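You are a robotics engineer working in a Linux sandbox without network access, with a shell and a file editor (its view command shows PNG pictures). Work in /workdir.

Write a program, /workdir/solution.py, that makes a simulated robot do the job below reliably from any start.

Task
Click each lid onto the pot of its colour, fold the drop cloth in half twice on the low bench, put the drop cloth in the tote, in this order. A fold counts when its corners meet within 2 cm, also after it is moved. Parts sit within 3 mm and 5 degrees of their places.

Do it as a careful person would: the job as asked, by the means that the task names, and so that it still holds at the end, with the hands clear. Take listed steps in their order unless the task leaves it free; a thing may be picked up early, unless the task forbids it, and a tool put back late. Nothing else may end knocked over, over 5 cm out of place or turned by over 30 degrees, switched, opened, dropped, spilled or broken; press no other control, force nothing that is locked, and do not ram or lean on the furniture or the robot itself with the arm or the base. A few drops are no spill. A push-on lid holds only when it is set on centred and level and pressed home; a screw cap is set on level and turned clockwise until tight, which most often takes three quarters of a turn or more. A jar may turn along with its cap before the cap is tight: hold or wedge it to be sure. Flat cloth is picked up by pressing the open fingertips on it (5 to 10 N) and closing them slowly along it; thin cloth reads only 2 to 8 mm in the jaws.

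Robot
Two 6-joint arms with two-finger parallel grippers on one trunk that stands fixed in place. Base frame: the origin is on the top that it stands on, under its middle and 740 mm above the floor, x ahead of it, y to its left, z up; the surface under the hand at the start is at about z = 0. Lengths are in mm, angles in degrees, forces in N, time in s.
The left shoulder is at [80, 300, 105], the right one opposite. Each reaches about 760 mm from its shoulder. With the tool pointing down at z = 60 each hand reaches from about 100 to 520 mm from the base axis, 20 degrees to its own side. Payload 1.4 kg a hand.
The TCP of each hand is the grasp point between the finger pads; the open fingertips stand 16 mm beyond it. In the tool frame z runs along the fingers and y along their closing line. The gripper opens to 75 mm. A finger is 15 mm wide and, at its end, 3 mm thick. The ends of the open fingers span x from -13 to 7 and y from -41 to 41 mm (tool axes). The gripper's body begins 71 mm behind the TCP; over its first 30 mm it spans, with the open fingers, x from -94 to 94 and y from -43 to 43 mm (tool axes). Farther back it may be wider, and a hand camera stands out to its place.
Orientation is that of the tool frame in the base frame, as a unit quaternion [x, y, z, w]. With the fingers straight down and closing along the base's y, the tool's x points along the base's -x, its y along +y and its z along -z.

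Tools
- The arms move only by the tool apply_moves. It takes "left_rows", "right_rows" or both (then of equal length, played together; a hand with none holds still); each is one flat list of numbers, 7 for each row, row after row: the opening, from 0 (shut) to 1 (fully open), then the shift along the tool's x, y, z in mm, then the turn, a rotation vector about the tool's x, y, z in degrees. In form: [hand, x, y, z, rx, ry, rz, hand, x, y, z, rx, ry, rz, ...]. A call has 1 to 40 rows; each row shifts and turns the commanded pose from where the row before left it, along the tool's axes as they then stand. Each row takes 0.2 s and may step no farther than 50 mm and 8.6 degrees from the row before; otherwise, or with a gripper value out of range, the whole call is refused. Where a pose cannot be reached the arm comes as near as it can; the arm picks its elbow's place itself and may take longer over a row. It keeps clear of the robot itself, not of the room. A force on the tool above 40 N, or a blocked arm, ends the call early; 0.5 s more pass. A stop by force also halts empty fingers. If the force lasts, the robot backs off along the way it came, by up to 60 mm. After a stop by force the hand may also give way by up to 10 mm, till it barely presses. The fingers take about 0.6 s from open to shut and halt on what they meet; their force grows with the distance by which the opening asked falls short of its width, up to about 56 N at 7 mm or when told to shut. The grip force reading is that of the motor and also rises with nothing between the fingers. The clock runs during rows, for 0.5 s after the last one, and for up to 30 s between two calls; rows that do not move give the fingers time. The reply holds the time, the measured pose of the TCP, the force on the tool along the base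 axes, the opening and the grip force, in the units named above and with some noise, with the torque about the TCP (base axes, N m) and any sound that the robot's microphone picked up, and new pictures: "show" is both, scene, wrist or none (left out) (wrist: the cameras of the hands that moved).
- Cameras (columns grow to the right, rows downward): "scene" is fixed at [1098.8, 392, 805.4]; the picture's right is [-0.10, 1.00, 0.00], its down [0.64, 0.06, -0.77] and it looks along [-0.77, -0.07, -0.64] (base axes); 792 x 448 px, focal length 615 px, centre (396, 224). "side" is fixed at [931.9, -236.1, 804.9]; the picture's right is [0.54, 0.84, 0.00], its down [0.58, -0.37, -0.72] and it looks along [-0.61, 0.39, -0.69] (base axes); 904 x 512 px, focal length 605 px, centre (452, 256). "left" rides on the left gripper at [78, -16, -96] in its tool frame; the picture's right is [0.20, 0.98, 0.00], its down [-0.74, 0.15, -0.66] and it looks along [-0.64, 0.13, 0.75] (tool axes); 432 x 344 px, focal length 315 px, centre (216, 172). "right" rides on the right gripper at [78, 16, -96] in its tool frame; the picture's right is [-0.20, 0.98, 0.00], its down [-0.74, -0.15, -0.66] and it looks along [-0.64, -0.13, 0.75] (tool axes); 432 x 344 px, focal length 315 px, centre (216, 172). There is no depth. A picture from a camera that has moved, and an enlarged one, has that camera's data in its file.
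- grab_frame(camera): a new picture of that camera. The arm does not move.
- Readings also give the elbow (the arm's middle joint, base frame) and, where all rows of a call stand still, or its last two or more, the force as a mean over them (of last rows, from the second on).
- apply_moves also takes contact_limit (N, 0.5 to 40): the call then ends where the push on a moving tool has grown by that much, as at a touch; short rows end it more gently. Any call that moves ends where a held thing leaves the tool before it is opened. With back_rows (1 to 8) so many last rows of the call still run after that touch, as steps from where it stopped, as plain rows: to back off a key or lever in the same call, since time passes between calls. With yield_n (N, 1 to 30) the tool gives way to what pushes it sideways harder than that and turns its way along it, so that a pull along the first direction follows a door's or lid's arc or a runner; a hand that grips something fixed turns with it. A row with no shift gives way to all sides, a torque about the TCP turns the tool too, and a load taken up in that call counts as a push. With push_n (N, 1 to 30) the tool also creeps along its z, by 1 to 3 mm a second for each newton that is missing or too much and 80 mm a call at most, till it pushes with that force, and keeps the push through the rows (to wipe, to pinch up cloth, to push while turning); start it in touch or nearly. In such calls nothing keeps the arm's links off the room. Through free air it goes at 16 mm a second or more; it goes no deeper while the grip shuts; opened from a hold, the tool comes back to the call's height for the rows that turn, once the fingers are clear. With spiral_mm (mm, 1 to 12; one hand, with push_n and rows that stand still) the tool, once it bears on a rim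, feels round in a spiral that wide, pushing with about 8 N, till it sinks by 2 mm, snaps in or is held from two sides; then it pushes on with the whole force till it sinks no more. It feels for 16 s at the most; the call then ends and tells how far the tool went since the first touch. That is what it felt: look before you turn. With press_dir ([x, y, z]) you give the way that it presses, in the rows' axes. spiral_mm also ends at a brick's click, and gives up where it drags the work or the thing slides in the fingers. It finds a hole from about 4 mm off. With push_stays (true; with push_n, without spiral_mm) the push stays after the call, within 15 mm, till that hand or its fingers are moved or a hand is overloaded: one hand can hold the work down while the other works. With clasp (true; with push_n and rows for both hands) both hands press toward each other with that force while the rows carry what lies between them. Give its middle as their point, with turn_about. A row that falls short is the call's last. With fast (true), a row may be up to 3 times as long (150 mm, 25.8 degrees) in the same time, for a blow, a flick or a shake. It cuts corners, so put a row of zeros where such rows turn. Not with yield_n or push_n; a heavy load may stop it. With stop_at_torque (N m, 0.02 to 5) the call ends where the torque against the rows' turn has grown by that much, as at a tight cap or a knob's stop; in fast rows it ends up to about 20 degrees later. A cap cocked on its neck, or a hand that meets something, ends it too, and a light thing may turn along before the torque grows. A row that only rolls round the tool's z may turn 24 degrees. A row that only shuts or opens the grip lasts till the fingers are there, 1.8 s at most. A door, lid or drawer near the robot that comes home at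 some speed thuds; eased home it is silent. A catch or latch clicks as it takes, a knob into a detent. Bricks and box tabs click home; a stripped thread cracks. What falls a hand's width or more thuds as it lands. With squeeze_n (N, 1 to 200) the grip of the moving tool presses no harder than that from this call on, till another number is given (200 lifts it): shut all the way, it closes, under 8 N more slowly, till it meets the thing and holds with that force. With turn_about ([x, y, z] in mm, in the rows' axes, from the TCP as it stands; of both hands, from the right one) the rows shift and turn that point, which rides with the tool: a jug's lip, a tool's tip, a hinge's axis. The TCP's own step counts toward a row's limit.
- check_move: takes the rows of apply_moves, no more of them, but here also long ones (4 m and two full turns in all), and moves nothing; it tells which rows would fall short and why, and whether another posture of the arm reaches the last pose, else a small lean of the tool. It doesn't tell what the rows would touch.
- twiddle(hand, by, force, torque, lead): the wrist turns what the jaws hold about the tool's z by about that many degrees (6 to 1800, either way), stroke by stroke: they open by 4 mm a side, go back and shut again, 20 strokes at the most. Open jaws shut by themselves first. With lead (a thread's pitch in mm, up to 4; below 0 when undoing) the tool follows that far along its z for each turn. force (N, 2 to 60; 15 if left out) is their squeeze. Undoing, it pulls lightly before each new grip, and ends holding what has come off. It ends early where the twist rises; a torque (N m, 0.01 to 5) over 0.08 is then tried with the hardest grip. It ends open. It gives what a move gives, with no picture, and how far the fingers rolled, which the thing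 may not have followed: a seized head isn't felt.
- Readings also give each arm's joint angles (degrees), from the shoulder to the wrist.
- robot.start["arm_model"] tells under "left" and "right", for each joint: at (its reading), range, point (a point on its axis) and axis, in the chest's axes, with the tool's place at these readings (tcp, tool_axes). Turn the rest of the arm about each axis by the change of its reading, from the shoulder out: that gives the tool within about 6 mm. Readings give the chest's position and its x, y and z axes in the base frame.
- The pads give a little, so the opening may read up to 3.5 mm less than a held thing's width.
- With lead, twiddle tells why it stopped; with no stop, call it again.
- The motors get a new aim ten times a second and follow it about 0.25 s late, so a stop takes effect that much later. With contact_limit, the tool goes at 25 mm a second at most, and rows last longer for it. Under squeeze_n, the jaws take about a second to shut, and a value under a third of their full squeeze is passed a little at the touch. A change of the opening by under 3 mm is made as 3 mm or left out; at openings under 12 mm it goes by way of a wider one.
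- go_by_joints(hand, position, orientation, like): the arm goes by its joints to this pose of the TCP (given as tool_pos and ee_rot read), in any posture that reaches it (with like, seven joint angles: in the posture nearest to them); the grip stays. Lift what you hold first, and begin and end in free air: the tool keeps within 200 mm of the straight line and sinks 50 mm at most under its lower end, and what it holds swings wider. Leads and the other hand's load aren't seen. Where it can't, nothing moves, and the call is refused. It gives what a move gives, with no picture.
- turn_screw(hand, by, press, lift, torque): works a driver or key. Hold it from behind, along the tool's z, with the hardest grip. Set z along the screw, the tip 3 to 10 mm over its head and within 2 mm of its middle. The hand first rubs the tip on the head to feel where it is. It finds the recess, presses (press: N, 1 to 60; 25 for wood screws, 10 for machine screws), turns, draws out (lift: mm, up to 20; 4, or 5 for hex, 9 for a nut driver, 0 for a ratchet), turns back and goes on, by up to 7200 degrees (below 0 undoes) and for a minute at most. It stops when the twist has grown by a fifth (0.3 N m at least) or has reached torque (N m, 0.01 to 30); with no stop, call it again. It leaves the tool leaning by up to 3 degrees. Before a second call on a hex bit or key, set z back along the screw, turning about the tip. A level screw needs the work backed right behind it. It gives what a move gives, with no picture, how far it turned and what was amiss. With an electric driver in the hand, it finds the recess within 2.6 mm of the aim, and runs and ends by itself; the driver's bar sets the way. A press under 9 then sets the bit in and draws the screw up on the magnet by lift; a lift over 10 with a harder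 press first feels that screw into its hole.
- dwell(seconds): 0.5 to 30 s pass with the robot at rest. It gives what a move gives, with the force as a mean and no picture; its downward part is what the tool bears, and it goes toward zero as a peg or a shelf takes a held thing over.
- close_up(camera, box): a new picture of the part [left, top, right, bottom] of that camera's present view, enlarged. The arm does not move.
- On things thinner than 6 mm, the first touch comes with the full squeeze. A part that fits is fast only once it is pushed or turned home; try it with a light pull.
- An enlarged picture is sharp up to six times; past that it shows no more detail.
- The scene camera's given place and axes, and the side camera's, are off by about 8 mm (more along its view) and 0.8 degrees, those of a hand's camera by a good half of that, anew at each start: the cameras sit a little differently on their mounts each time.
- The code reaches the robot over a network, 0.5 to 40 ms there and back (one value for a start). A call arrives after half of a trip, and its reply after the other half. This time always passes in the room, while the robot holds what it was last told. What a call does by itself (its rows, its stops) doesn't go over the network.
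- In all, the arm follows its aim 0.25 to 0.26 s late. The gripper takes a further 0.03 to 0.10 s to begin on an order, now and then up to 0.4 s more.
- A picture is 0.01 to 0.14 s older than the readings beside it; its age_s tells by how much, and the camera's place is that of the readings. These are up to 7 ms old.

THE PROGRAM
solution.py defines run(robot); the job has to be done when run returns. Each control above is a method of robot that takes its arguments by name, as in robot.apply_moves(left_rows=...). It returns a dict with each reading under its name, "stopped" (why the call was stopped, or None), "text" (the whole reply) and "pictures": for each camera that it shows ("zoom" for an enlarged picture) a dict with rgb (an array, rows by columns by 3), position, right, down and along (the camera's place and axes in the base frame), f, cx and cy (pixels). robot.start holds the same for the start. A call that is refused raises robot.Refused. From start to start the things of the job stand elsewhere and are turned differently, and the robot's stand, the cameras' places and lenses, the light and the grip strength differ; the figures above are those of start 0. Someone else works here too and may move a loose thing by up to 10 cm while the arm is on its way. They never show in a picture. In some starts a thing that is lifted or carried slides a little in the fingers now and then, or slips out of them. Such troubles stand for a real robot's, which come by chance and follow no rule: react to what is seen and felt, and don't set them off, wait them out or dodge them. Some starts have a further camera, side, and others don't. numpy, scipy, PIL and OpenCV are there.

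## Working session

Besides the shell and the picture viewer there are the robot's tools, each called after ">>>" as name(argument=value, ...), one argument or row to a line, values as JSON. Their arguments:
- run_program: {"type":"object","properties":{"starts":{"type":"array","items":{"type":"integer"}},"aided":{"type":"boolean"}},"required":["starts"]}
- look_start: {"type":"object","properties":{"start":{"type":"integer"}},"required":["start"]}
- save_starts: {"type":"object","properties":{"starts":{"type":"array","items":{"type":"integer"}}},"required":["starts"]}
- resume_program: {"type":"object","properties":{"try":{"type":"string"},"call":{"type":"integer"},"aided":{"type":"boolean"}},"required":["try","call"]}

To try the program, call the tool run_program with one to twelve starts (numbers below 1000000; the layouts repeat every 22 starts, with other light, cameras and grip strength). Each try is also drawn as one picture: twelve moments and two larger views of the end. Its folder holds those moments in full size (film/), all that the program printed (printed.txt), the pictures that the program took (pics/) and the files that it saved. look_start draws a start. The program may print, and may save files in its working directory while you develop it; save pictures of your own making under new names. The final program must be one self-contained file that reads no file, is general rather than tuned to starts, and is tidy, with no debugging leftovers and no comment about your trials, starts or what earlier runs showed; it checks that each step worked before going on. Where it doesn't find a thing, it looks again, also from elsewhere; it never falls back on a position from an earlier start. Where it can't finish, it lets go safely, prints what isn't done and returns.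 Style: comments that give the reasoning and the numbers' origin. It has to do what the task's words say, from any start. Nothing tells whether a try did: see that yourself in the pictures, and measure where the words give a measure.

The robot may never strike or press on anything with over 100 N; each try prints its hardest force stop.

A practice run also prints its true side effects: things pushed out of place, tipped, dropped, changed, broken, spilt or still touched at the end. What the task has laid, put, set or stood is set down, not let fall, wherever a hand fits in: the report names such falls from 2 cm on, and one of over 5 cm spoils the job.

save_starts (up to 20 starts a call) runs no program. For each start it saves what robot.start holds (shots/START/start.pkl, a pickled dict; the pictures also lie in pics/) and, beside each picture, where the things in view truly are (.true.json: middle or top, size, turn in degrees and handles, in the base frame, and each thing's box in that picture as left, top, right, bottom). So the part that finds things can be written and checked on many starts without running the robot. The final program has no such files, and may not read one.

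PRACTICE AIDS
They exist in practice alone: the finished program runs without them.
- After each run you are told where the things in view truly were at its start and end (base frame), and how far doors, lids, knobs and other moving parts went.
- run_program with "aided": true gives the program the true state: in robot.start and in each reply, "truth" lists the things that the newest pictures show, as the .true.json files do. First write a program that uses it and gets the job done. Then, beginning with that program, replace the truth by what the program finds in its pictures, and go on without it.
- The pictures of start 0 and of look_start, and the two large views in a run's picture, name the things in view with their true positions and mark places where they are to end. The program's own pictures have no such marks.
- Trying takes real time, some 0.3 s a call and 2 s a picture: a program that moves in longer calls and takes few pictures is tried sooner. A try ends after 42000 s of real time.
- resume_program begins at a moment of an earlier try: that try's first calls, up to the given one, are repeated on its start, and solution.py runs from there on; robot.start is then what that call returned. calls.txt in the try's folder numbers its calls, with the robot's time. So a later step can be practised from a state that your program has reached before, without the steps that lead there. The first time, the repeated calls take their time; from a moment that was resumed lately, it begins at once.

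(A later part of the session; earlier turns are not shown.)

View /workdir/view/a.png

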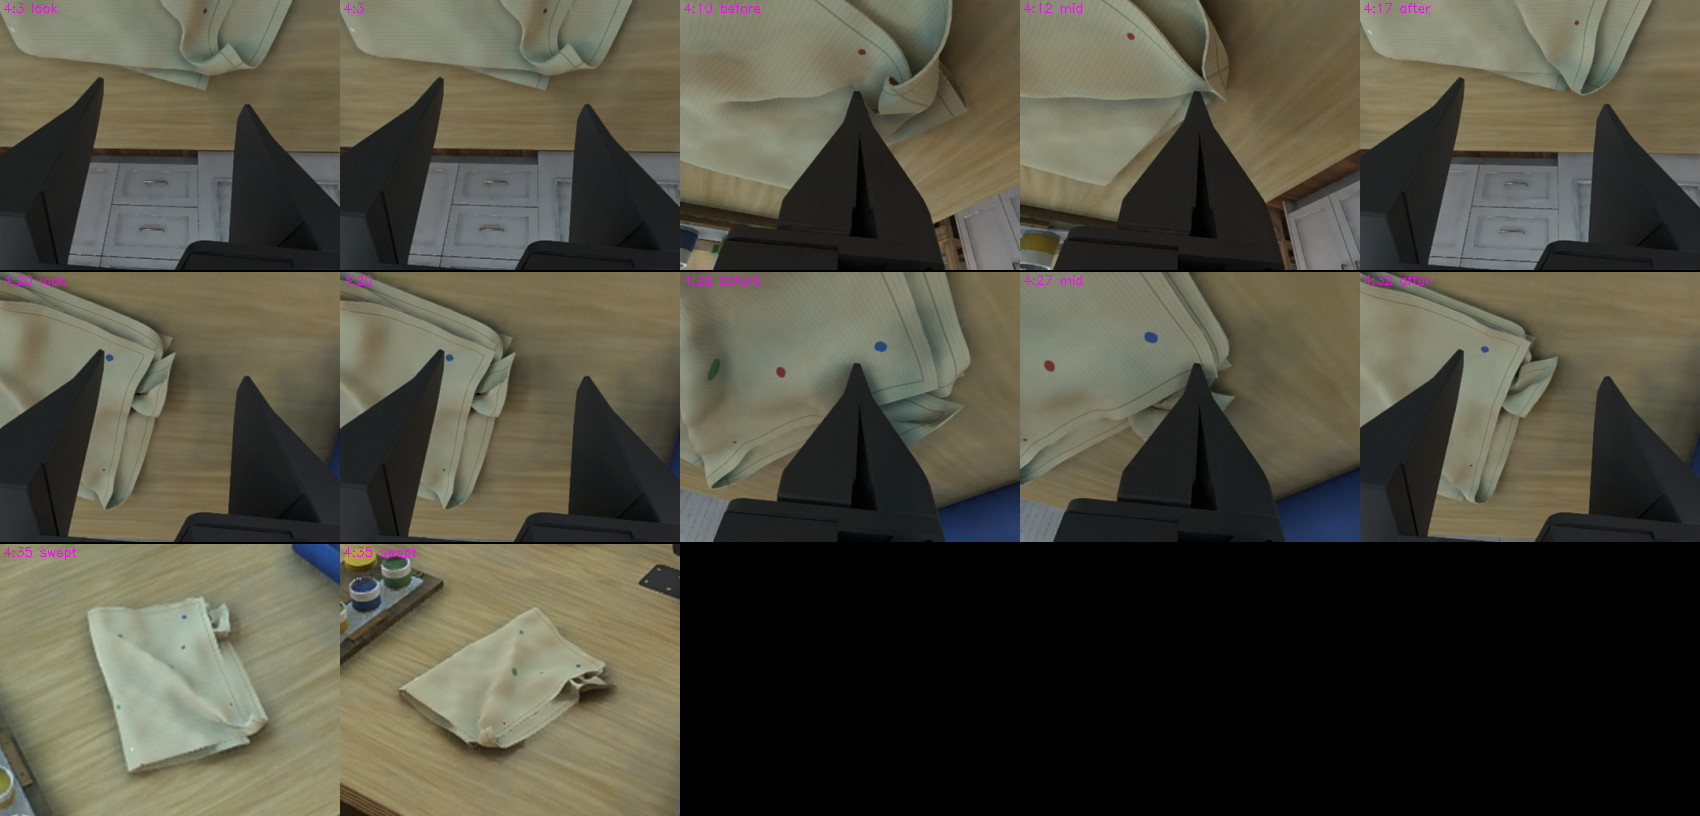

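```bash
cd /workdir; grep -n "def dip" -A22 src/e_lids.py; cat > exp/lab_cross.py <<'EOF'
def cross(m,arm,corner,inner,outer,tilt,follow,force):
    w=along(corner.inward);opening=inner+outer;place=corner.place+(inner-outer)/2*w
    opts=[]
    for s in (-1,1):
        c,t=m.strain_at_bench(arm,place,corner.inward+s*np.pi/2,spread=0,opening=opening);opts.append((c[0],s,t[0]))
    c,s,tool=min(opts,key=lambda o:o[0])
    tool=from_rotvec(np.cross(w,UP)*tilt*DEG)@tool
    m.set_jaws({arm:opening},2)
    m.among(m.drapes(25),lambda:m.travel(arm,arm.for_tip(place+42*UP,tool)))
    m.straight(arm,place+8*UP-tool@TIP,tool,speed=50,rest=1);m.settle(arm,place+7*UP,2,3)
    m.dip(arm,arm.tip[2]-place[2]);rest=arm.aim;m.bear(arm,-force*UP,rest)
    note('pressed',arm.tip-place,m.reply[arm.name+'_force'],'level',np.arcsin(arm.pose[1][2,1])/DEG,'s',s);keep(m,m.hand_shot(arm),'pressed')
    J=arm.jacobian(arm.q,arm.tip);step=np.r_[np.linalg.solve(J[:,:3],follow*w),0,0,0]
    t=np.clip(np.arange(1,9)/5,0,1)[:,None];stir=np.outer(np.arange(8)%2,np.eye(6)[5])*0.3*DEG
    m.send({arm:arm.aim+stir+t*step},{arm:np.zeros(8)},squeeze_n=50)
    m.bear(arm,0*UP,rest+step,2);arm.wish=tool
    note('shut',(arm.tip-place)@turn(2,corner.inward),arm.opening,arm.squeeze)
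def main(robot):
    m=load(robot,'049_start4',Folder,'once');m.take(robot.start)
    lower=m.lower;far,near=m.far,m.near;arm=near
    m.among(m.drapes(50),lambda:m.park(lower[far].place[None],[far]))
    for ks,c0,*p in [((0,3),lower[near],32,8,4,0,8),((1,2),lower[far],45,8,4,0,8),((0,3),lower[near],32,8,8,14,8),((0,3),lower[near],45,8,4,20,10),((1,2),lower[far],32,8,8,14,8)]:
        try:
            keep(m,m.hand_shot(arm),'x') if 0 else None
            see(m,'next');t=truth_corners(m)[list(ks)];c=Corner(t[0],c0.inward);R=turn(2,c.inward);out=[(t-c.place)@R]
            def rec(tag):
                keep(m,m.hand_shot(arm),'%s %s'%(p,tag));out.append((truth_corners(m)[list(ks)]-arm.tip)@R)
            cross(m,arm,c,*p);rec('shut');o=arm.opening;start=arm.tip
            if o>0.4:
                m.carry({arm:[start+15*along(c.inward)+50*UP]});rec('up')
                m.carry({arm:[at_height(start,20),at_height(start,7)]},speed=60,rest=1)
            m.let_go([arm],60);keep(m,m.hand_shot(arm),'rel');out.append((truth_corners(m)[list(ks)]-c.place)@R)
            note('LAB',ks,p,'o',o,*[str(x.round().astype(int).tolist()) for x in out])
        except Trouble as t: note('TROUBLE',t)
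EOF
cat exp/lab_cross.py | sh mk.sh
```

```text
127:    def dip(self, arm, depth):
128-        """Lowers the hand by the shoulder alone. That arc is nearly upright, and no other
129-        joint stirs in its friction."""
130-        step = depth / -arm.jacobian(arm.q, arm.tip)[2, 1]
131-        lead = np.sign(depth) * arm.friction(arm.q)[1]
132-        aim = arm.aim + np.eye(6)[1] * (step + lead - arm.lead[1])
133-        arm.lead[1] = lead
134-        self.send({arm: np.linspace(arm.aim, aim, 6)[1:]})
135-
136-    def set_lid_on(self, arm, held, pot, yaw):
137-        """Centres the lid just above the rim and lets it down, till it drops over the rim."""
138-        for _ in range(5):
139-            for _ in range(6):
140-                shift = self.off_pot(arm, held, pot) + 3.5 * UP
141-                tilt = norm(held.axes[:2, 2])
142-                if tilt > 3.2 * DEG or norm(shift) > 7:
143-                    self.straight(arm, *held.level_at(held.place + shift + UP, yaw), speed=30)
144-                elif norm(shift[:2]) > 0.9 or abs(shift[2]) > 2.5:
145-                    self.settle(arm, arm.tip + shift * [1, 1, abs(shift[2]) > 1.5], 0.6)
146-                else:
147-                    break
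148-            self.dip(arm, 3.5 - shift[2] + SINK + 6)
149-            if self.off_pot(arm, held, pot)[2] > SINK / 2:
```

>>> resume_program(
  try="049_start4",
  call=547,
  aided=true,
)

```text
start 4: the program ran to its end; ended at 998 s after 91 calls; force stops 0; side effects: none; picture: runs/059_start4/film.png
truly, at the start (base frame, mm): pot lid middle [443.0, -173.0, 19.0], turned 68.0 degrees; pot lid middle [553.0, -191.0, 19.0], turned 103.0 degrees; pot lid middle [295.0, -189.0, 19.0], turned 90.0 degrees; pot lid middle [365.0, -215.0, 19.0], turned -74.0 degrees; drop cloth middle [460.0, 177.0, 26.0], its own corners [[374.0, 268.0, 1.0], [449.0, 180.0, 1.0], [391.0, 42.0, 1.0], [525.0, 179.0, 1.0]], 17% lying open; low bench top [250.0, 230.0, 0.0], turned 90.0 degrees; tote top [398.0, 597.0, 4.0], turned 105.0 degrees; paint pot board middle [415.0, -135.0, 9.0], turned 90.0 degrees; paint pot strip middle [415.0, -99.0, 33.0], turned 90.0 degrees; tote middle [398.0, 597.0, 30.0], turned 105.0 degrees
truly, at the end (base frame, mm): pot lid middle [443.0, -173.0, 19.0], turned 68.0 degrees; pot lid middle [553.0, -191.0, 19.0], turned 103.0 degrees; pot lid middle [295.0, -189.0, 19.0], turned 90.0 degrees; pot lid middle [365.0, -215.0, 19.0], turned -74.0 degrees; drop cloth middle [374.0, 210.0, 3.0], its own corners [[354.0, 403.0, 12.0], [204.0, 98.0, 14.0], [204.0, 108.0, 20.0], [344.0, 401.0, 6.0]], 49% lying open; low bench top [250.0, 230.0, 0.0], turned 90.0 degrees; tote top [398.0, 597.0, 4.0], turned 105.0 degrees; paint pot board middle [415.0, -135.0, 9.0], turned 90.0 degrees; paint pot strip middle [415.0, -99.0, 33.0], turned 90.0 degrees
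```

```bash
cd /workdir/dev; cat ../runs/059_start4/notes.txt | cut -c1-220 | grep -v carry; python3 ks.py 059 '.* H' 4 420
```

```text
3: ## next t=887 [[370, 401, 1], [223, 77, 2], [217, 89, 12], [376, 392, 3]] sides [355  16 342  11] []
9: pressed [-2.   0.1 -2.6] [-0.2, -0.2, 6.1] level -3.50 s 1
12: shut [ 3.8 -1.6 -0.9] 2.40 59.40
19: LAB (0, 3) [32, 8, 4, 0, 8] o 2.40 [[0, 0, 0], [11, 2, 2]] [[4, 1, 7], [4, -1, 9]] [[2, 0, 6], [1, -2, 7]] [[-11, -1, 2], [-9, -6, 1]]
21: ## next t=911 [[365, 411, 3], [223, 91, 2], [215, 105, 13], [361, 407, 2]] sides [350  19 335   5] []
28: pressed [-1.6  0.6  1.2] [0.2, 1.3, 9.5] level 3.78 s -1
31: shut [3.8 0.5 1.6] 2.00 58.50
38: LAB (1, 2) [45, 8, 4, 0, 8] o 2.00 [[0, 0, 1], [-2, 16, 12]] [[1, -2, 5], [-15, 9, 22]] [[1, -1, 5], [-11, 16, 22]] [[-5, 0, 18], [-5, 21, 28]]
40: ## next t=936 [[353, 402, 1], [218, 89, 19], [210, 108, 29], [350, 401, 1]] sides [341  22 325   3] []
46: pressed [-1.3  0.2 -0.7] [-1.6, 0.0, 6.5] level -8.45 s 1
49: shut [ 7.8 -1.4 -0.4] 1.70 58.70
56: LAB (0, 3) [32, 8, 8, 14, 8] o 1.70 [[0, 0, 0], [0, -3, 0]] [[-1, 0, 0], [-1, -2, 2]] [[-38, 4, -49], [2, -3, 1]] [[-2, 0, 0], [4, -4, 2]]
58: ## next t=958 [[352, 404, 1], [218, 91, 19], [209, 110, 29], [351, 397, 3]] sides [340  23 321   7] []
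64: pressed [-2.9  0.1 -2.5] [1.2, 0.5, 11.9] level -3.17 s 1
67: shut [13.7 -3.  -1.5] 2.70 58.60
74: LAB (0, 3) [45, 8, 4, 20, 10] o 2.70 [[0, 0, 0], [6, -4, 2]] [[1, 3, 1], [1, 0, 3]] [[1, 2, 0], [1, -1, 3]] [[4, 3, 13], [4, -7, 5]]
76: ## next t=977 [[356, 401, 14], [217, 97, 19], [208, 116, 28], [347, 398, 6]] sides [334  22 315  12] []
81: pressed [-2.8  3.1  2.4] [0.0, 0.1, 11.7] level 7.84 s -1
84: shut [7.8 5.8 1.5] 2.00 59.30
91: LAB (1, 2) [32, 8, 8, 14, 8] o 2.00 [[0, 0, 18], [-1, 21, 27]] [[-3, 0, 17], [-16, 9, 15]] [[-1, 2, 17], [-7, 16, 27]] [[-12, 6, 13], [-8, 15, 19]]
20
```

View /workdir/view/a.png

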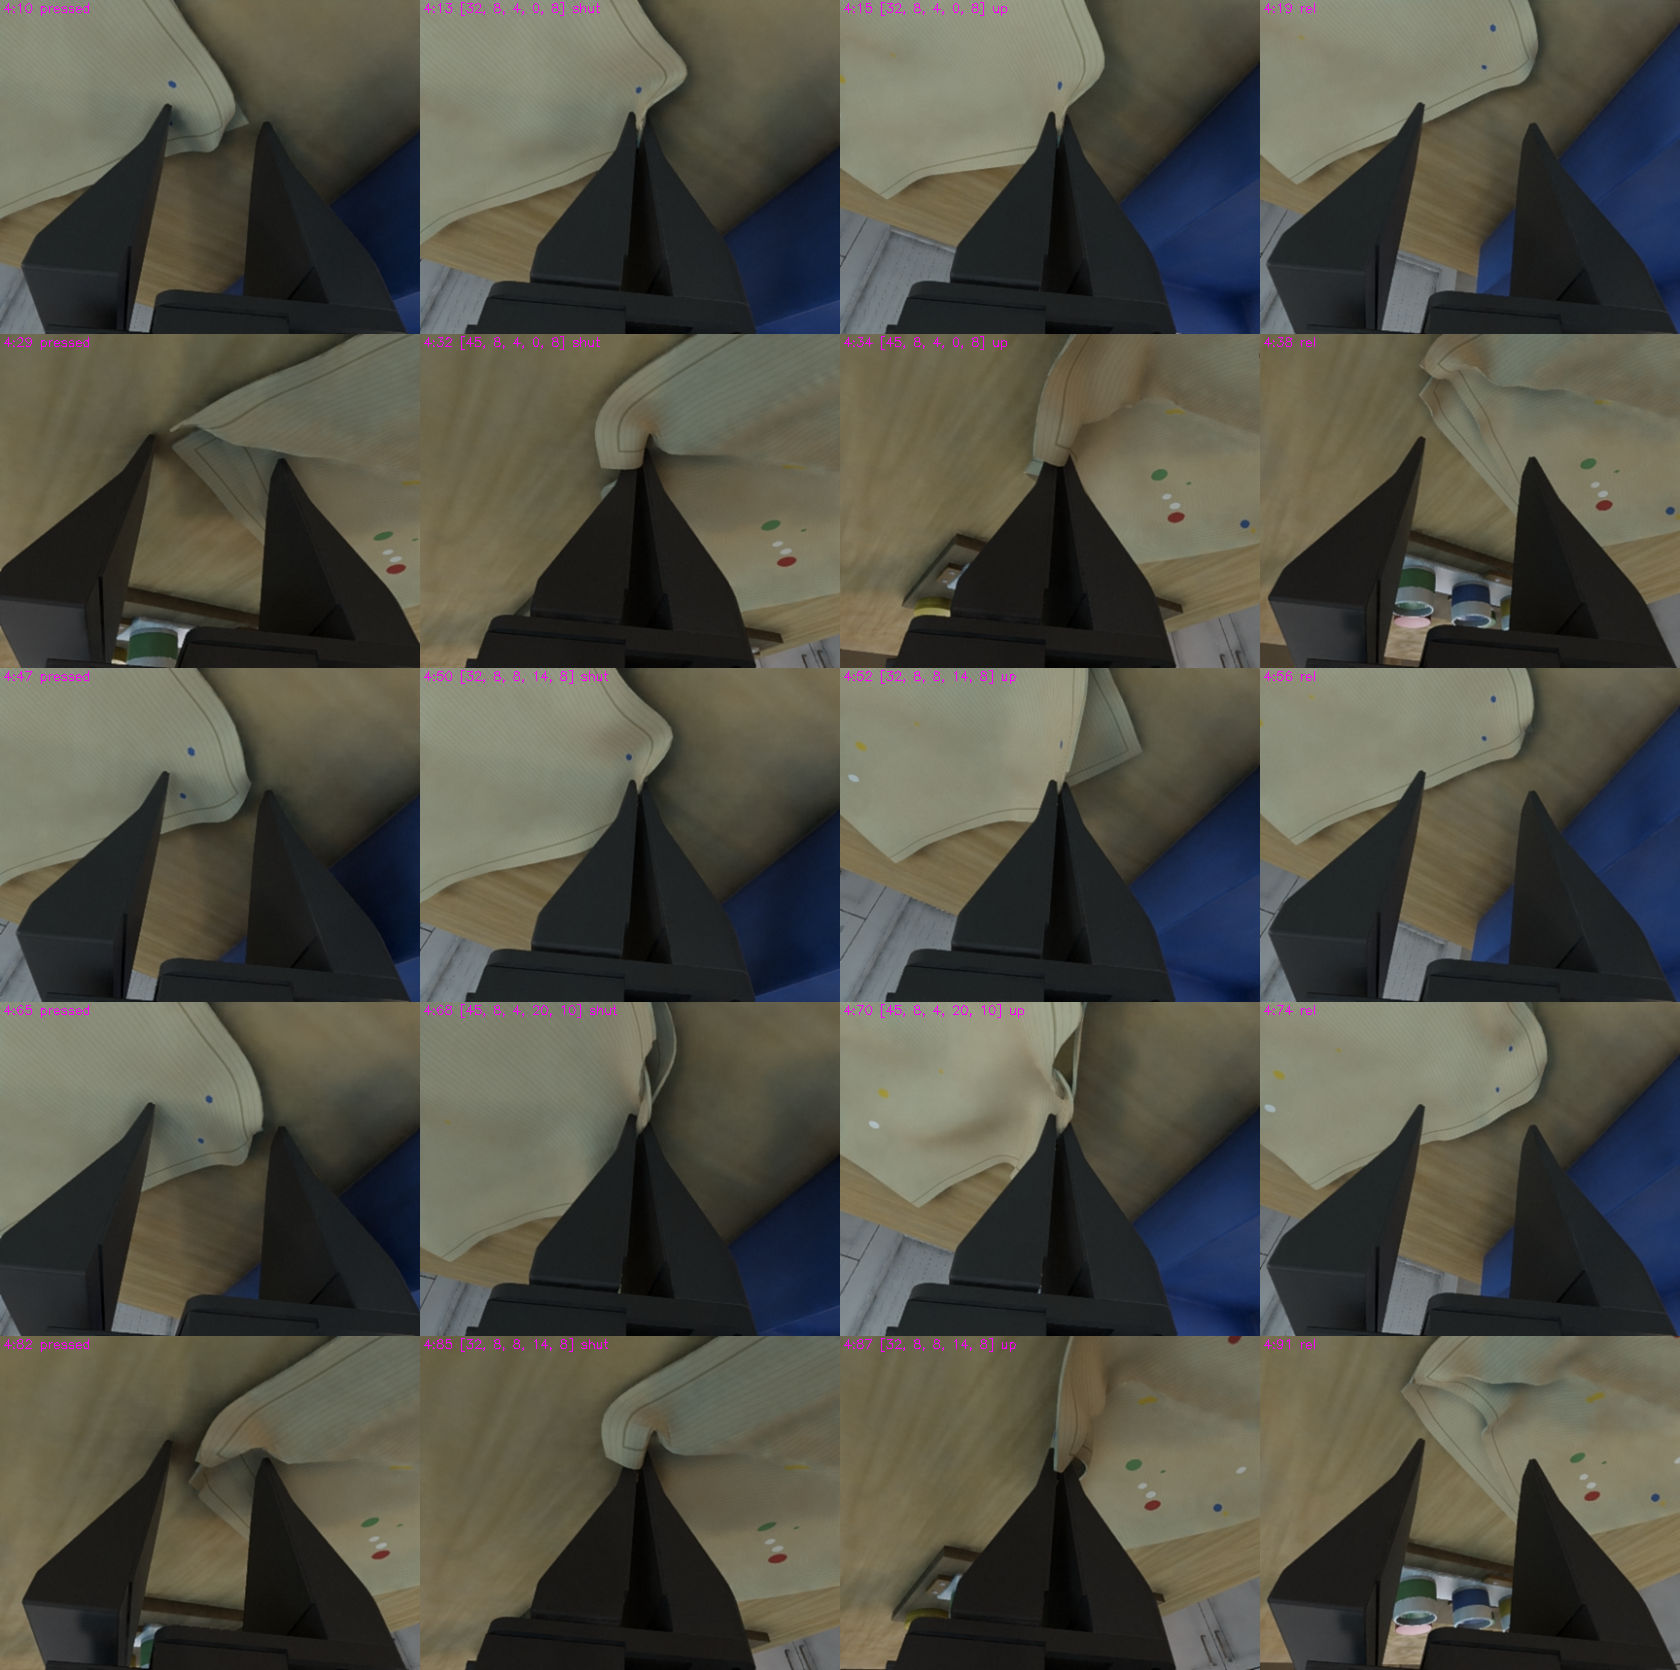

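```bash
cd /workdir; python3 - <<'EOF'
s=open('exp/lab_cross.py').read()
head=s[:s.index('def main')]
open('exp/cross.py','w').write(head)
open('exp/lab_stow.py','w').write('''def main(robot):
    m=load(robot,'052_start4',Folder,'twice');m.take(robot.start);side=m.side;a=m.near
    corner=Corner(V(307,279,1),side.yaw-135*DEG)
    cross(m,a,corner,50,18,5,22,10);keep(m,m.hand_shot(a),'shut');see(m,'shut')
    u=along(15*DEG);v=along(105*DEG);T=lambda p,q,z:at_height(m.tote.place,z)+p*u+q*v
    y0=yaw_of(a.wish)/DEG;note('yaw',y0)
    def wish(y,l): return {a:tool_axes((y0+y)*DEG,l*DEG)}
    m.carry({a:[V(315,280,25)]},speed=50);keep(m,m.hand_shot(a),'up');see(m,'0')
    m.carry({a:[V(340,330,35),V(400,400,60)]},wish(-10,10),speed=70);see(m,'1')
    m.carry({a:[T(40,-150,85),T(55,-70,90)]},wish(-20,15),speed=70);see(m,'2')
    m.carry({a:[T(50,20,70),T(20,70,55)]},wish(5,20),speed=70);see(m,'3')
    m.carry({a:[T(-40,85,35),T(-100,72,14)]},wish(30,15),speed=70,rest=1);see(m,'4')
    m.let_go([a])
    m.set_jaws({a:JAW})
    for p,d in ((m.tote.place*[1,1,0],380),(T(-110,80,0),220)):
        s=m.look_at(a,p,heading(p-a.base),m.drapes(70),d)
        if s: keep(m,s,'look')
    see(m,'end');save(m,'in')
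''')
EOF
cat exp/cross.py exp/lab_stow.py | sh mk.sh
```

```text
(no output)
```

>>> resume_program(
  try="052_start4",
  call=602,
  aided=true,
)

```text
start 4: the program ran to its end; ended at 996 s after 37 calls; force stops 0; side effects: none; picture: runs/060_start4/film.png
truly, at the start (base frame, mm): pot lid middle [443.0, -173.0, 19.0], turned 68.0 degrees; pot lid middle [553.0, -191.0, 19.0], turned 103.0 degrees; pot lid middle [295.0, -189.0, 19.0], turned 90.0 degrees; pot lid middle [365.0, -215.0, 19.0], turned -74.0 degrees; drop cloth middle [460.0, 177.0, 26.0], its own corners [[374.0, 268.0, 1.0], [449.0, 180.0, 1.0], [391.0, 42.0, 1.0], [525.0, 179.0, 1.0]], 17% lying open; low bench top [250.0, 230.0, 0.0], turned 90.0 degrees; tote top [398.0, 597.0, 4.0], turned 105.0 degrees; paint pot board middle [415.0, -135.0, 9.0], turned 90.0 degrees; paint pot strip middle [415.0, -99.0, 33.0], turned 90.0 degrees; tote middle [398.0, 597.0, 30.0], turned 105.0 degrees
truly, at the end (base frame, mm): pot lid middle [443.0, -173.0, 19.0], turned 68.0 degrees; pot lid middle [553.0, -191.0, 19.0], turned 103.0 degrees; pot lid middle [295.0, -189.0, 19.0], turned 90.0 degrees; pot lid middle [365.0, -215.0, 19.0], turned -74.0 degrees; drop cloth middle [397.0, 591.0, 20.0], its own corners [[449.0, 486.0, 1.0], [270.0, 651.0, 17.0], [263.0, 671.0, 27.0], [272.0, 660.0, 5.0]], 32% lying open; low bench top [250.0, 230.0, 0.0], turned 90.0 degrees; tote top [396.0, 600.0, 4.0], turned 104.0 degrees; tote middle [396.0, 600.0, 30.0], turned 104.0 degrees; paint pot board middle [415.0, -135.0, 9.0], turned 90.0 degrees; paint pot strip middle [415.0, -99.0, 33.0], turned 90.0 degrees
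saved in after own call 37
```

```bash
cd /workdir/dev; cat ../runs/060_start4/notes.txt | cut -c1-220 ; python3 ks.py 060 '.' 5 340
```

```text
0:    ! 953.00 None ['taken']
6: pressed [-2.6  0.1 -0.8] [-1.9, -1.0, 14.0] level -3.87 s 1
9: shut [21.3 -0.3  0.9] 3.40 58.70
12: ## shut t=966 [[307, 276, 1], [329, 247, 23], [322, 244, 34], [323, 245, 4]] sides [42 13 30 35] []
12: yaw 21.21
12: carry {'left': array([315., 280.,  25.])} gap 427.49 clear [43]
16: ## 0 t=969 [[308, 306, 2], [321, 280, 43], [314, 277, 55], [315, 277, 25]] sides [50 14 30 37] []
16: carry {'left': array([400., 400.,  60.])} gap 459.11 clear [64]
19: ## 1 t=972 [[394, 444, 2], [406, 400, 82], [398, 397, 93], [400, 399, 63]] sides [92 13 30 76] []
19: carry {'left': array([468.3, 547.3,  90. ])} gap 478.91 clear [26]
22: ## 2 t=976 [[413, 476, 5], [473, 544, 113], [464, 543, 124], [469, 545, 94]] sides [141  14  30 125] []
22: carry {'left': array([398.2, 673.5,  55. ])} gap 483.87 clear [38]
25: ## 3 t=980 [[409, 475, 1], [405, 668, 70], [397, 663, 79], [402, 667, 50]] sides [205  13  29 198] []
25: carry {'left': array([281.8, 644.3,  14. ])} gap 488.49 clear [9]
28: ## 4 t=983 [[449, 486, 1], [290, 648, 33], [286, 643, 46], [286, 645, 14]] sides [229  14  32 228] []
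29: carry {'left': array([282.7, 646.4, 110. ])} gap 490.48 clear [3]
37: ## end t=996 [[449, 486, 1], [270, 651, 17], [263, 671, 27], [272, 660, 5]] sides [243  23  26 248] []
19
```

View /workdir/view/a.png

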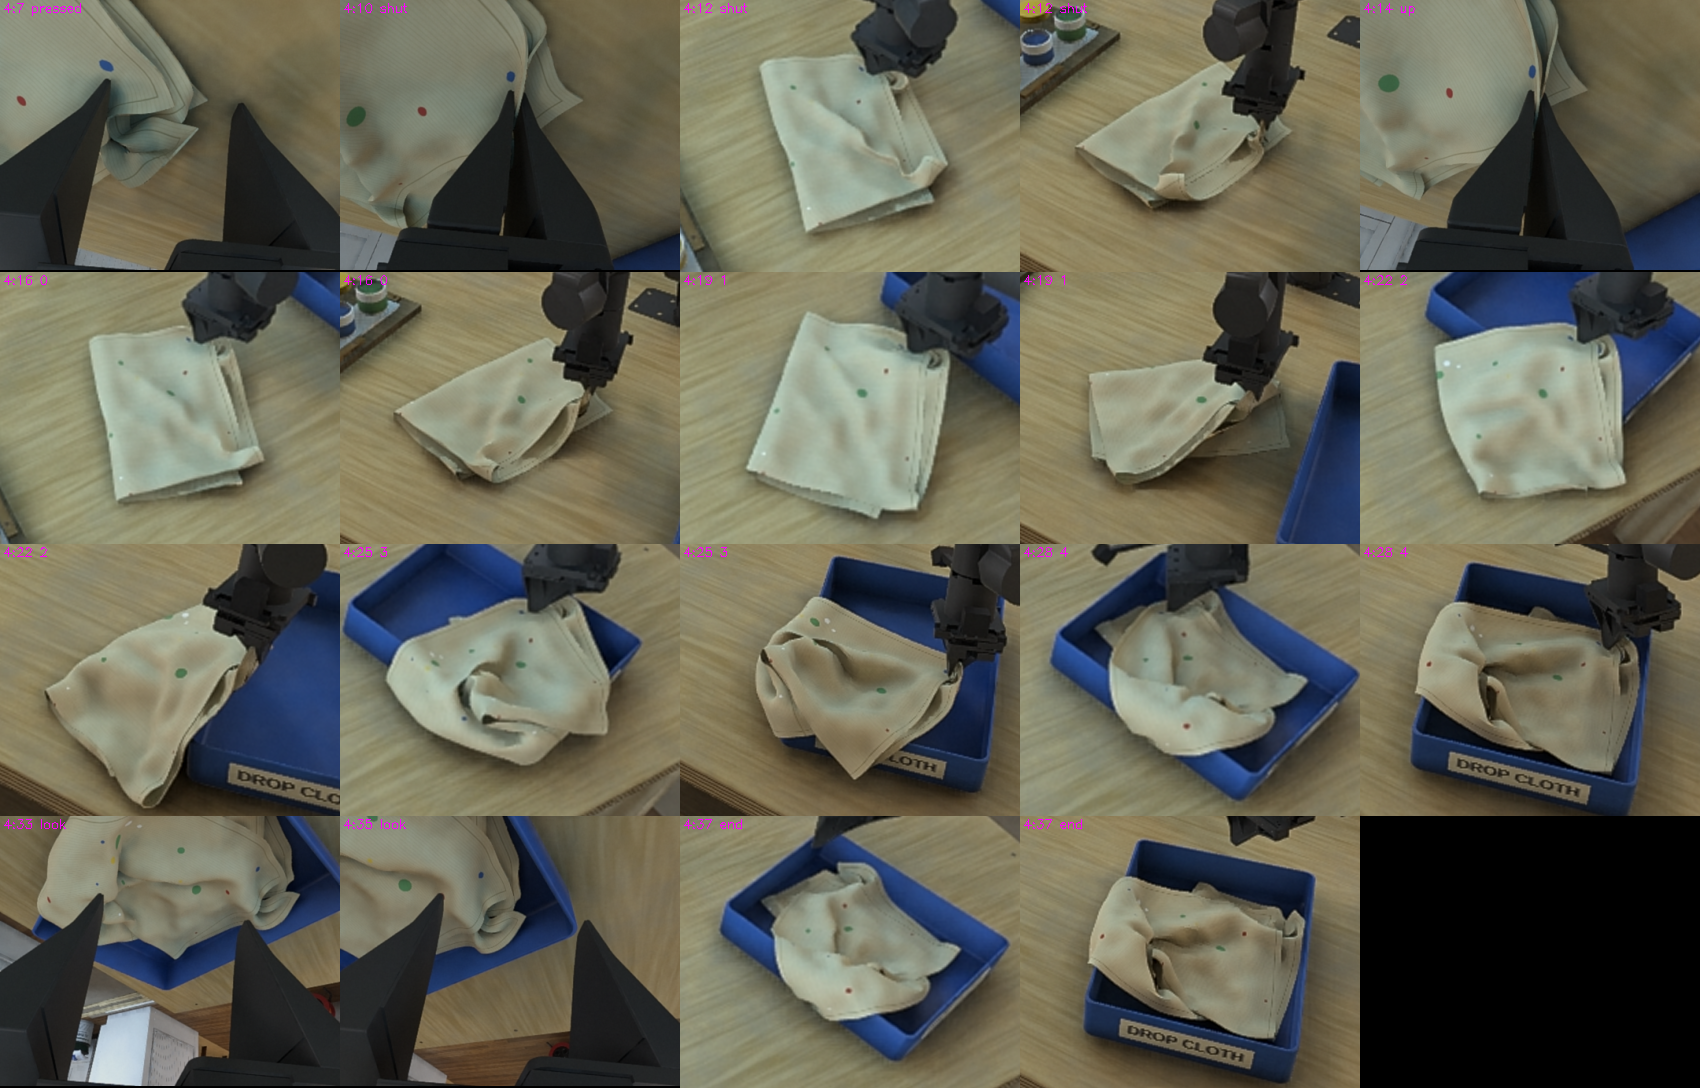

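```bash
cd /workdir/dev; python3 ks.py 050 '(hang|half|shut|4:(29|3[0-3]))' 3 560
```

```text
9
```

View /workdir/view/a.png

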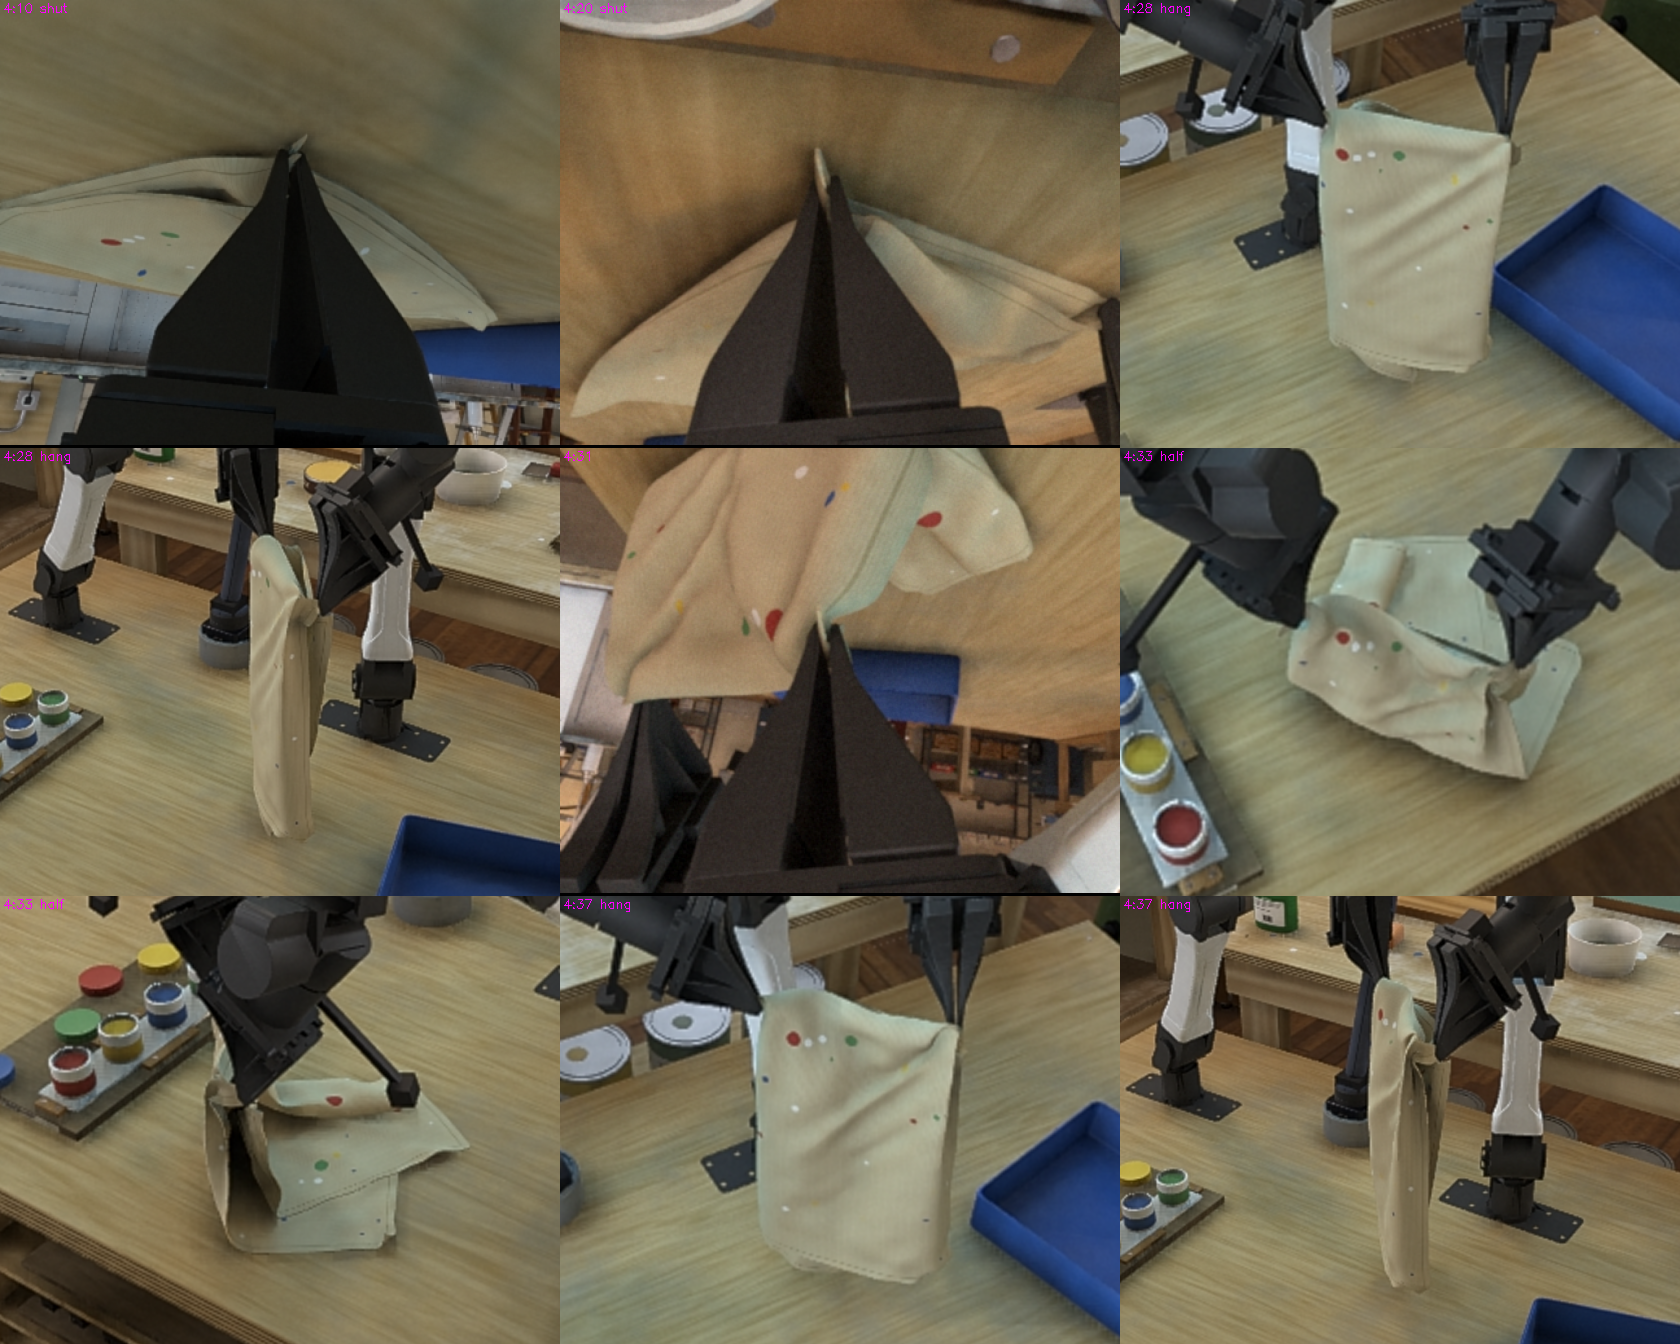

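```bash
cd /workdir; ls; wc -l src/*.py; ls exp dev; ls runs | tail -20
```

```text
bak
build.py
dev
exp
mk.sh
pics
runs
shots
solution.py
src
start0
sub.py
truth.py
view
   312 src/a_core.py
   271 src/b_motion.py
   382 src/c_sight.py
   383 src/d_survey.py
   248 src/e_lids.py
   208 src/f_hands.py
   216 src/g_chart.py
   472 src/h_spread.py
   307 src/i_fold.py
  2799 total
dev:
__pycache__
an1.py
an10.py
an11.py
an2.py
an3.py
an4.py
an5.py
an6.py
an7.py
an8.py
an9.py
at.py
cam.py
crop.py
cs.pkl
cs.py
d1.py
d2.py
d3.py
dbg.py
devtools.py
gr.py
kept.py
kin.py
ks.py
land.py
lib.py
lw.py
ly.py
nt.sh
ov.sh
pics.py
pinches.py
pk.py
pl.py
pl2.py
pl3.py
pl4.py
pl5.py
pl6.py
pl7.py
pnp.pkl
pots0.py
pt.py
replay.py
rob.py
rp.py
sh1.py
t1.py
tc.py
tr.py
v1.py
v2.py
v3.py
v4.py
v5.py
v6.py
zc.py
zf.py
zh.py
zl.py

exp:
_x.py
c0.py
c1.py
cross.py
e1.py
e2.py
e3.py
e4.py
lab_cross.py
lab_flip.py
lab_pinch.py
lab_stow.py
lab_sweep.py
sol020.py
util.py
044_start2
044_start4
044_start6
044_start7
045_start4
046_start4
047_start4
048_start4
049_start4
050_start4
051_start4
052_start4
053_start4
054_start4
055_start4
056_start4
057_start4
058_start4
059_start4
060_start4
```

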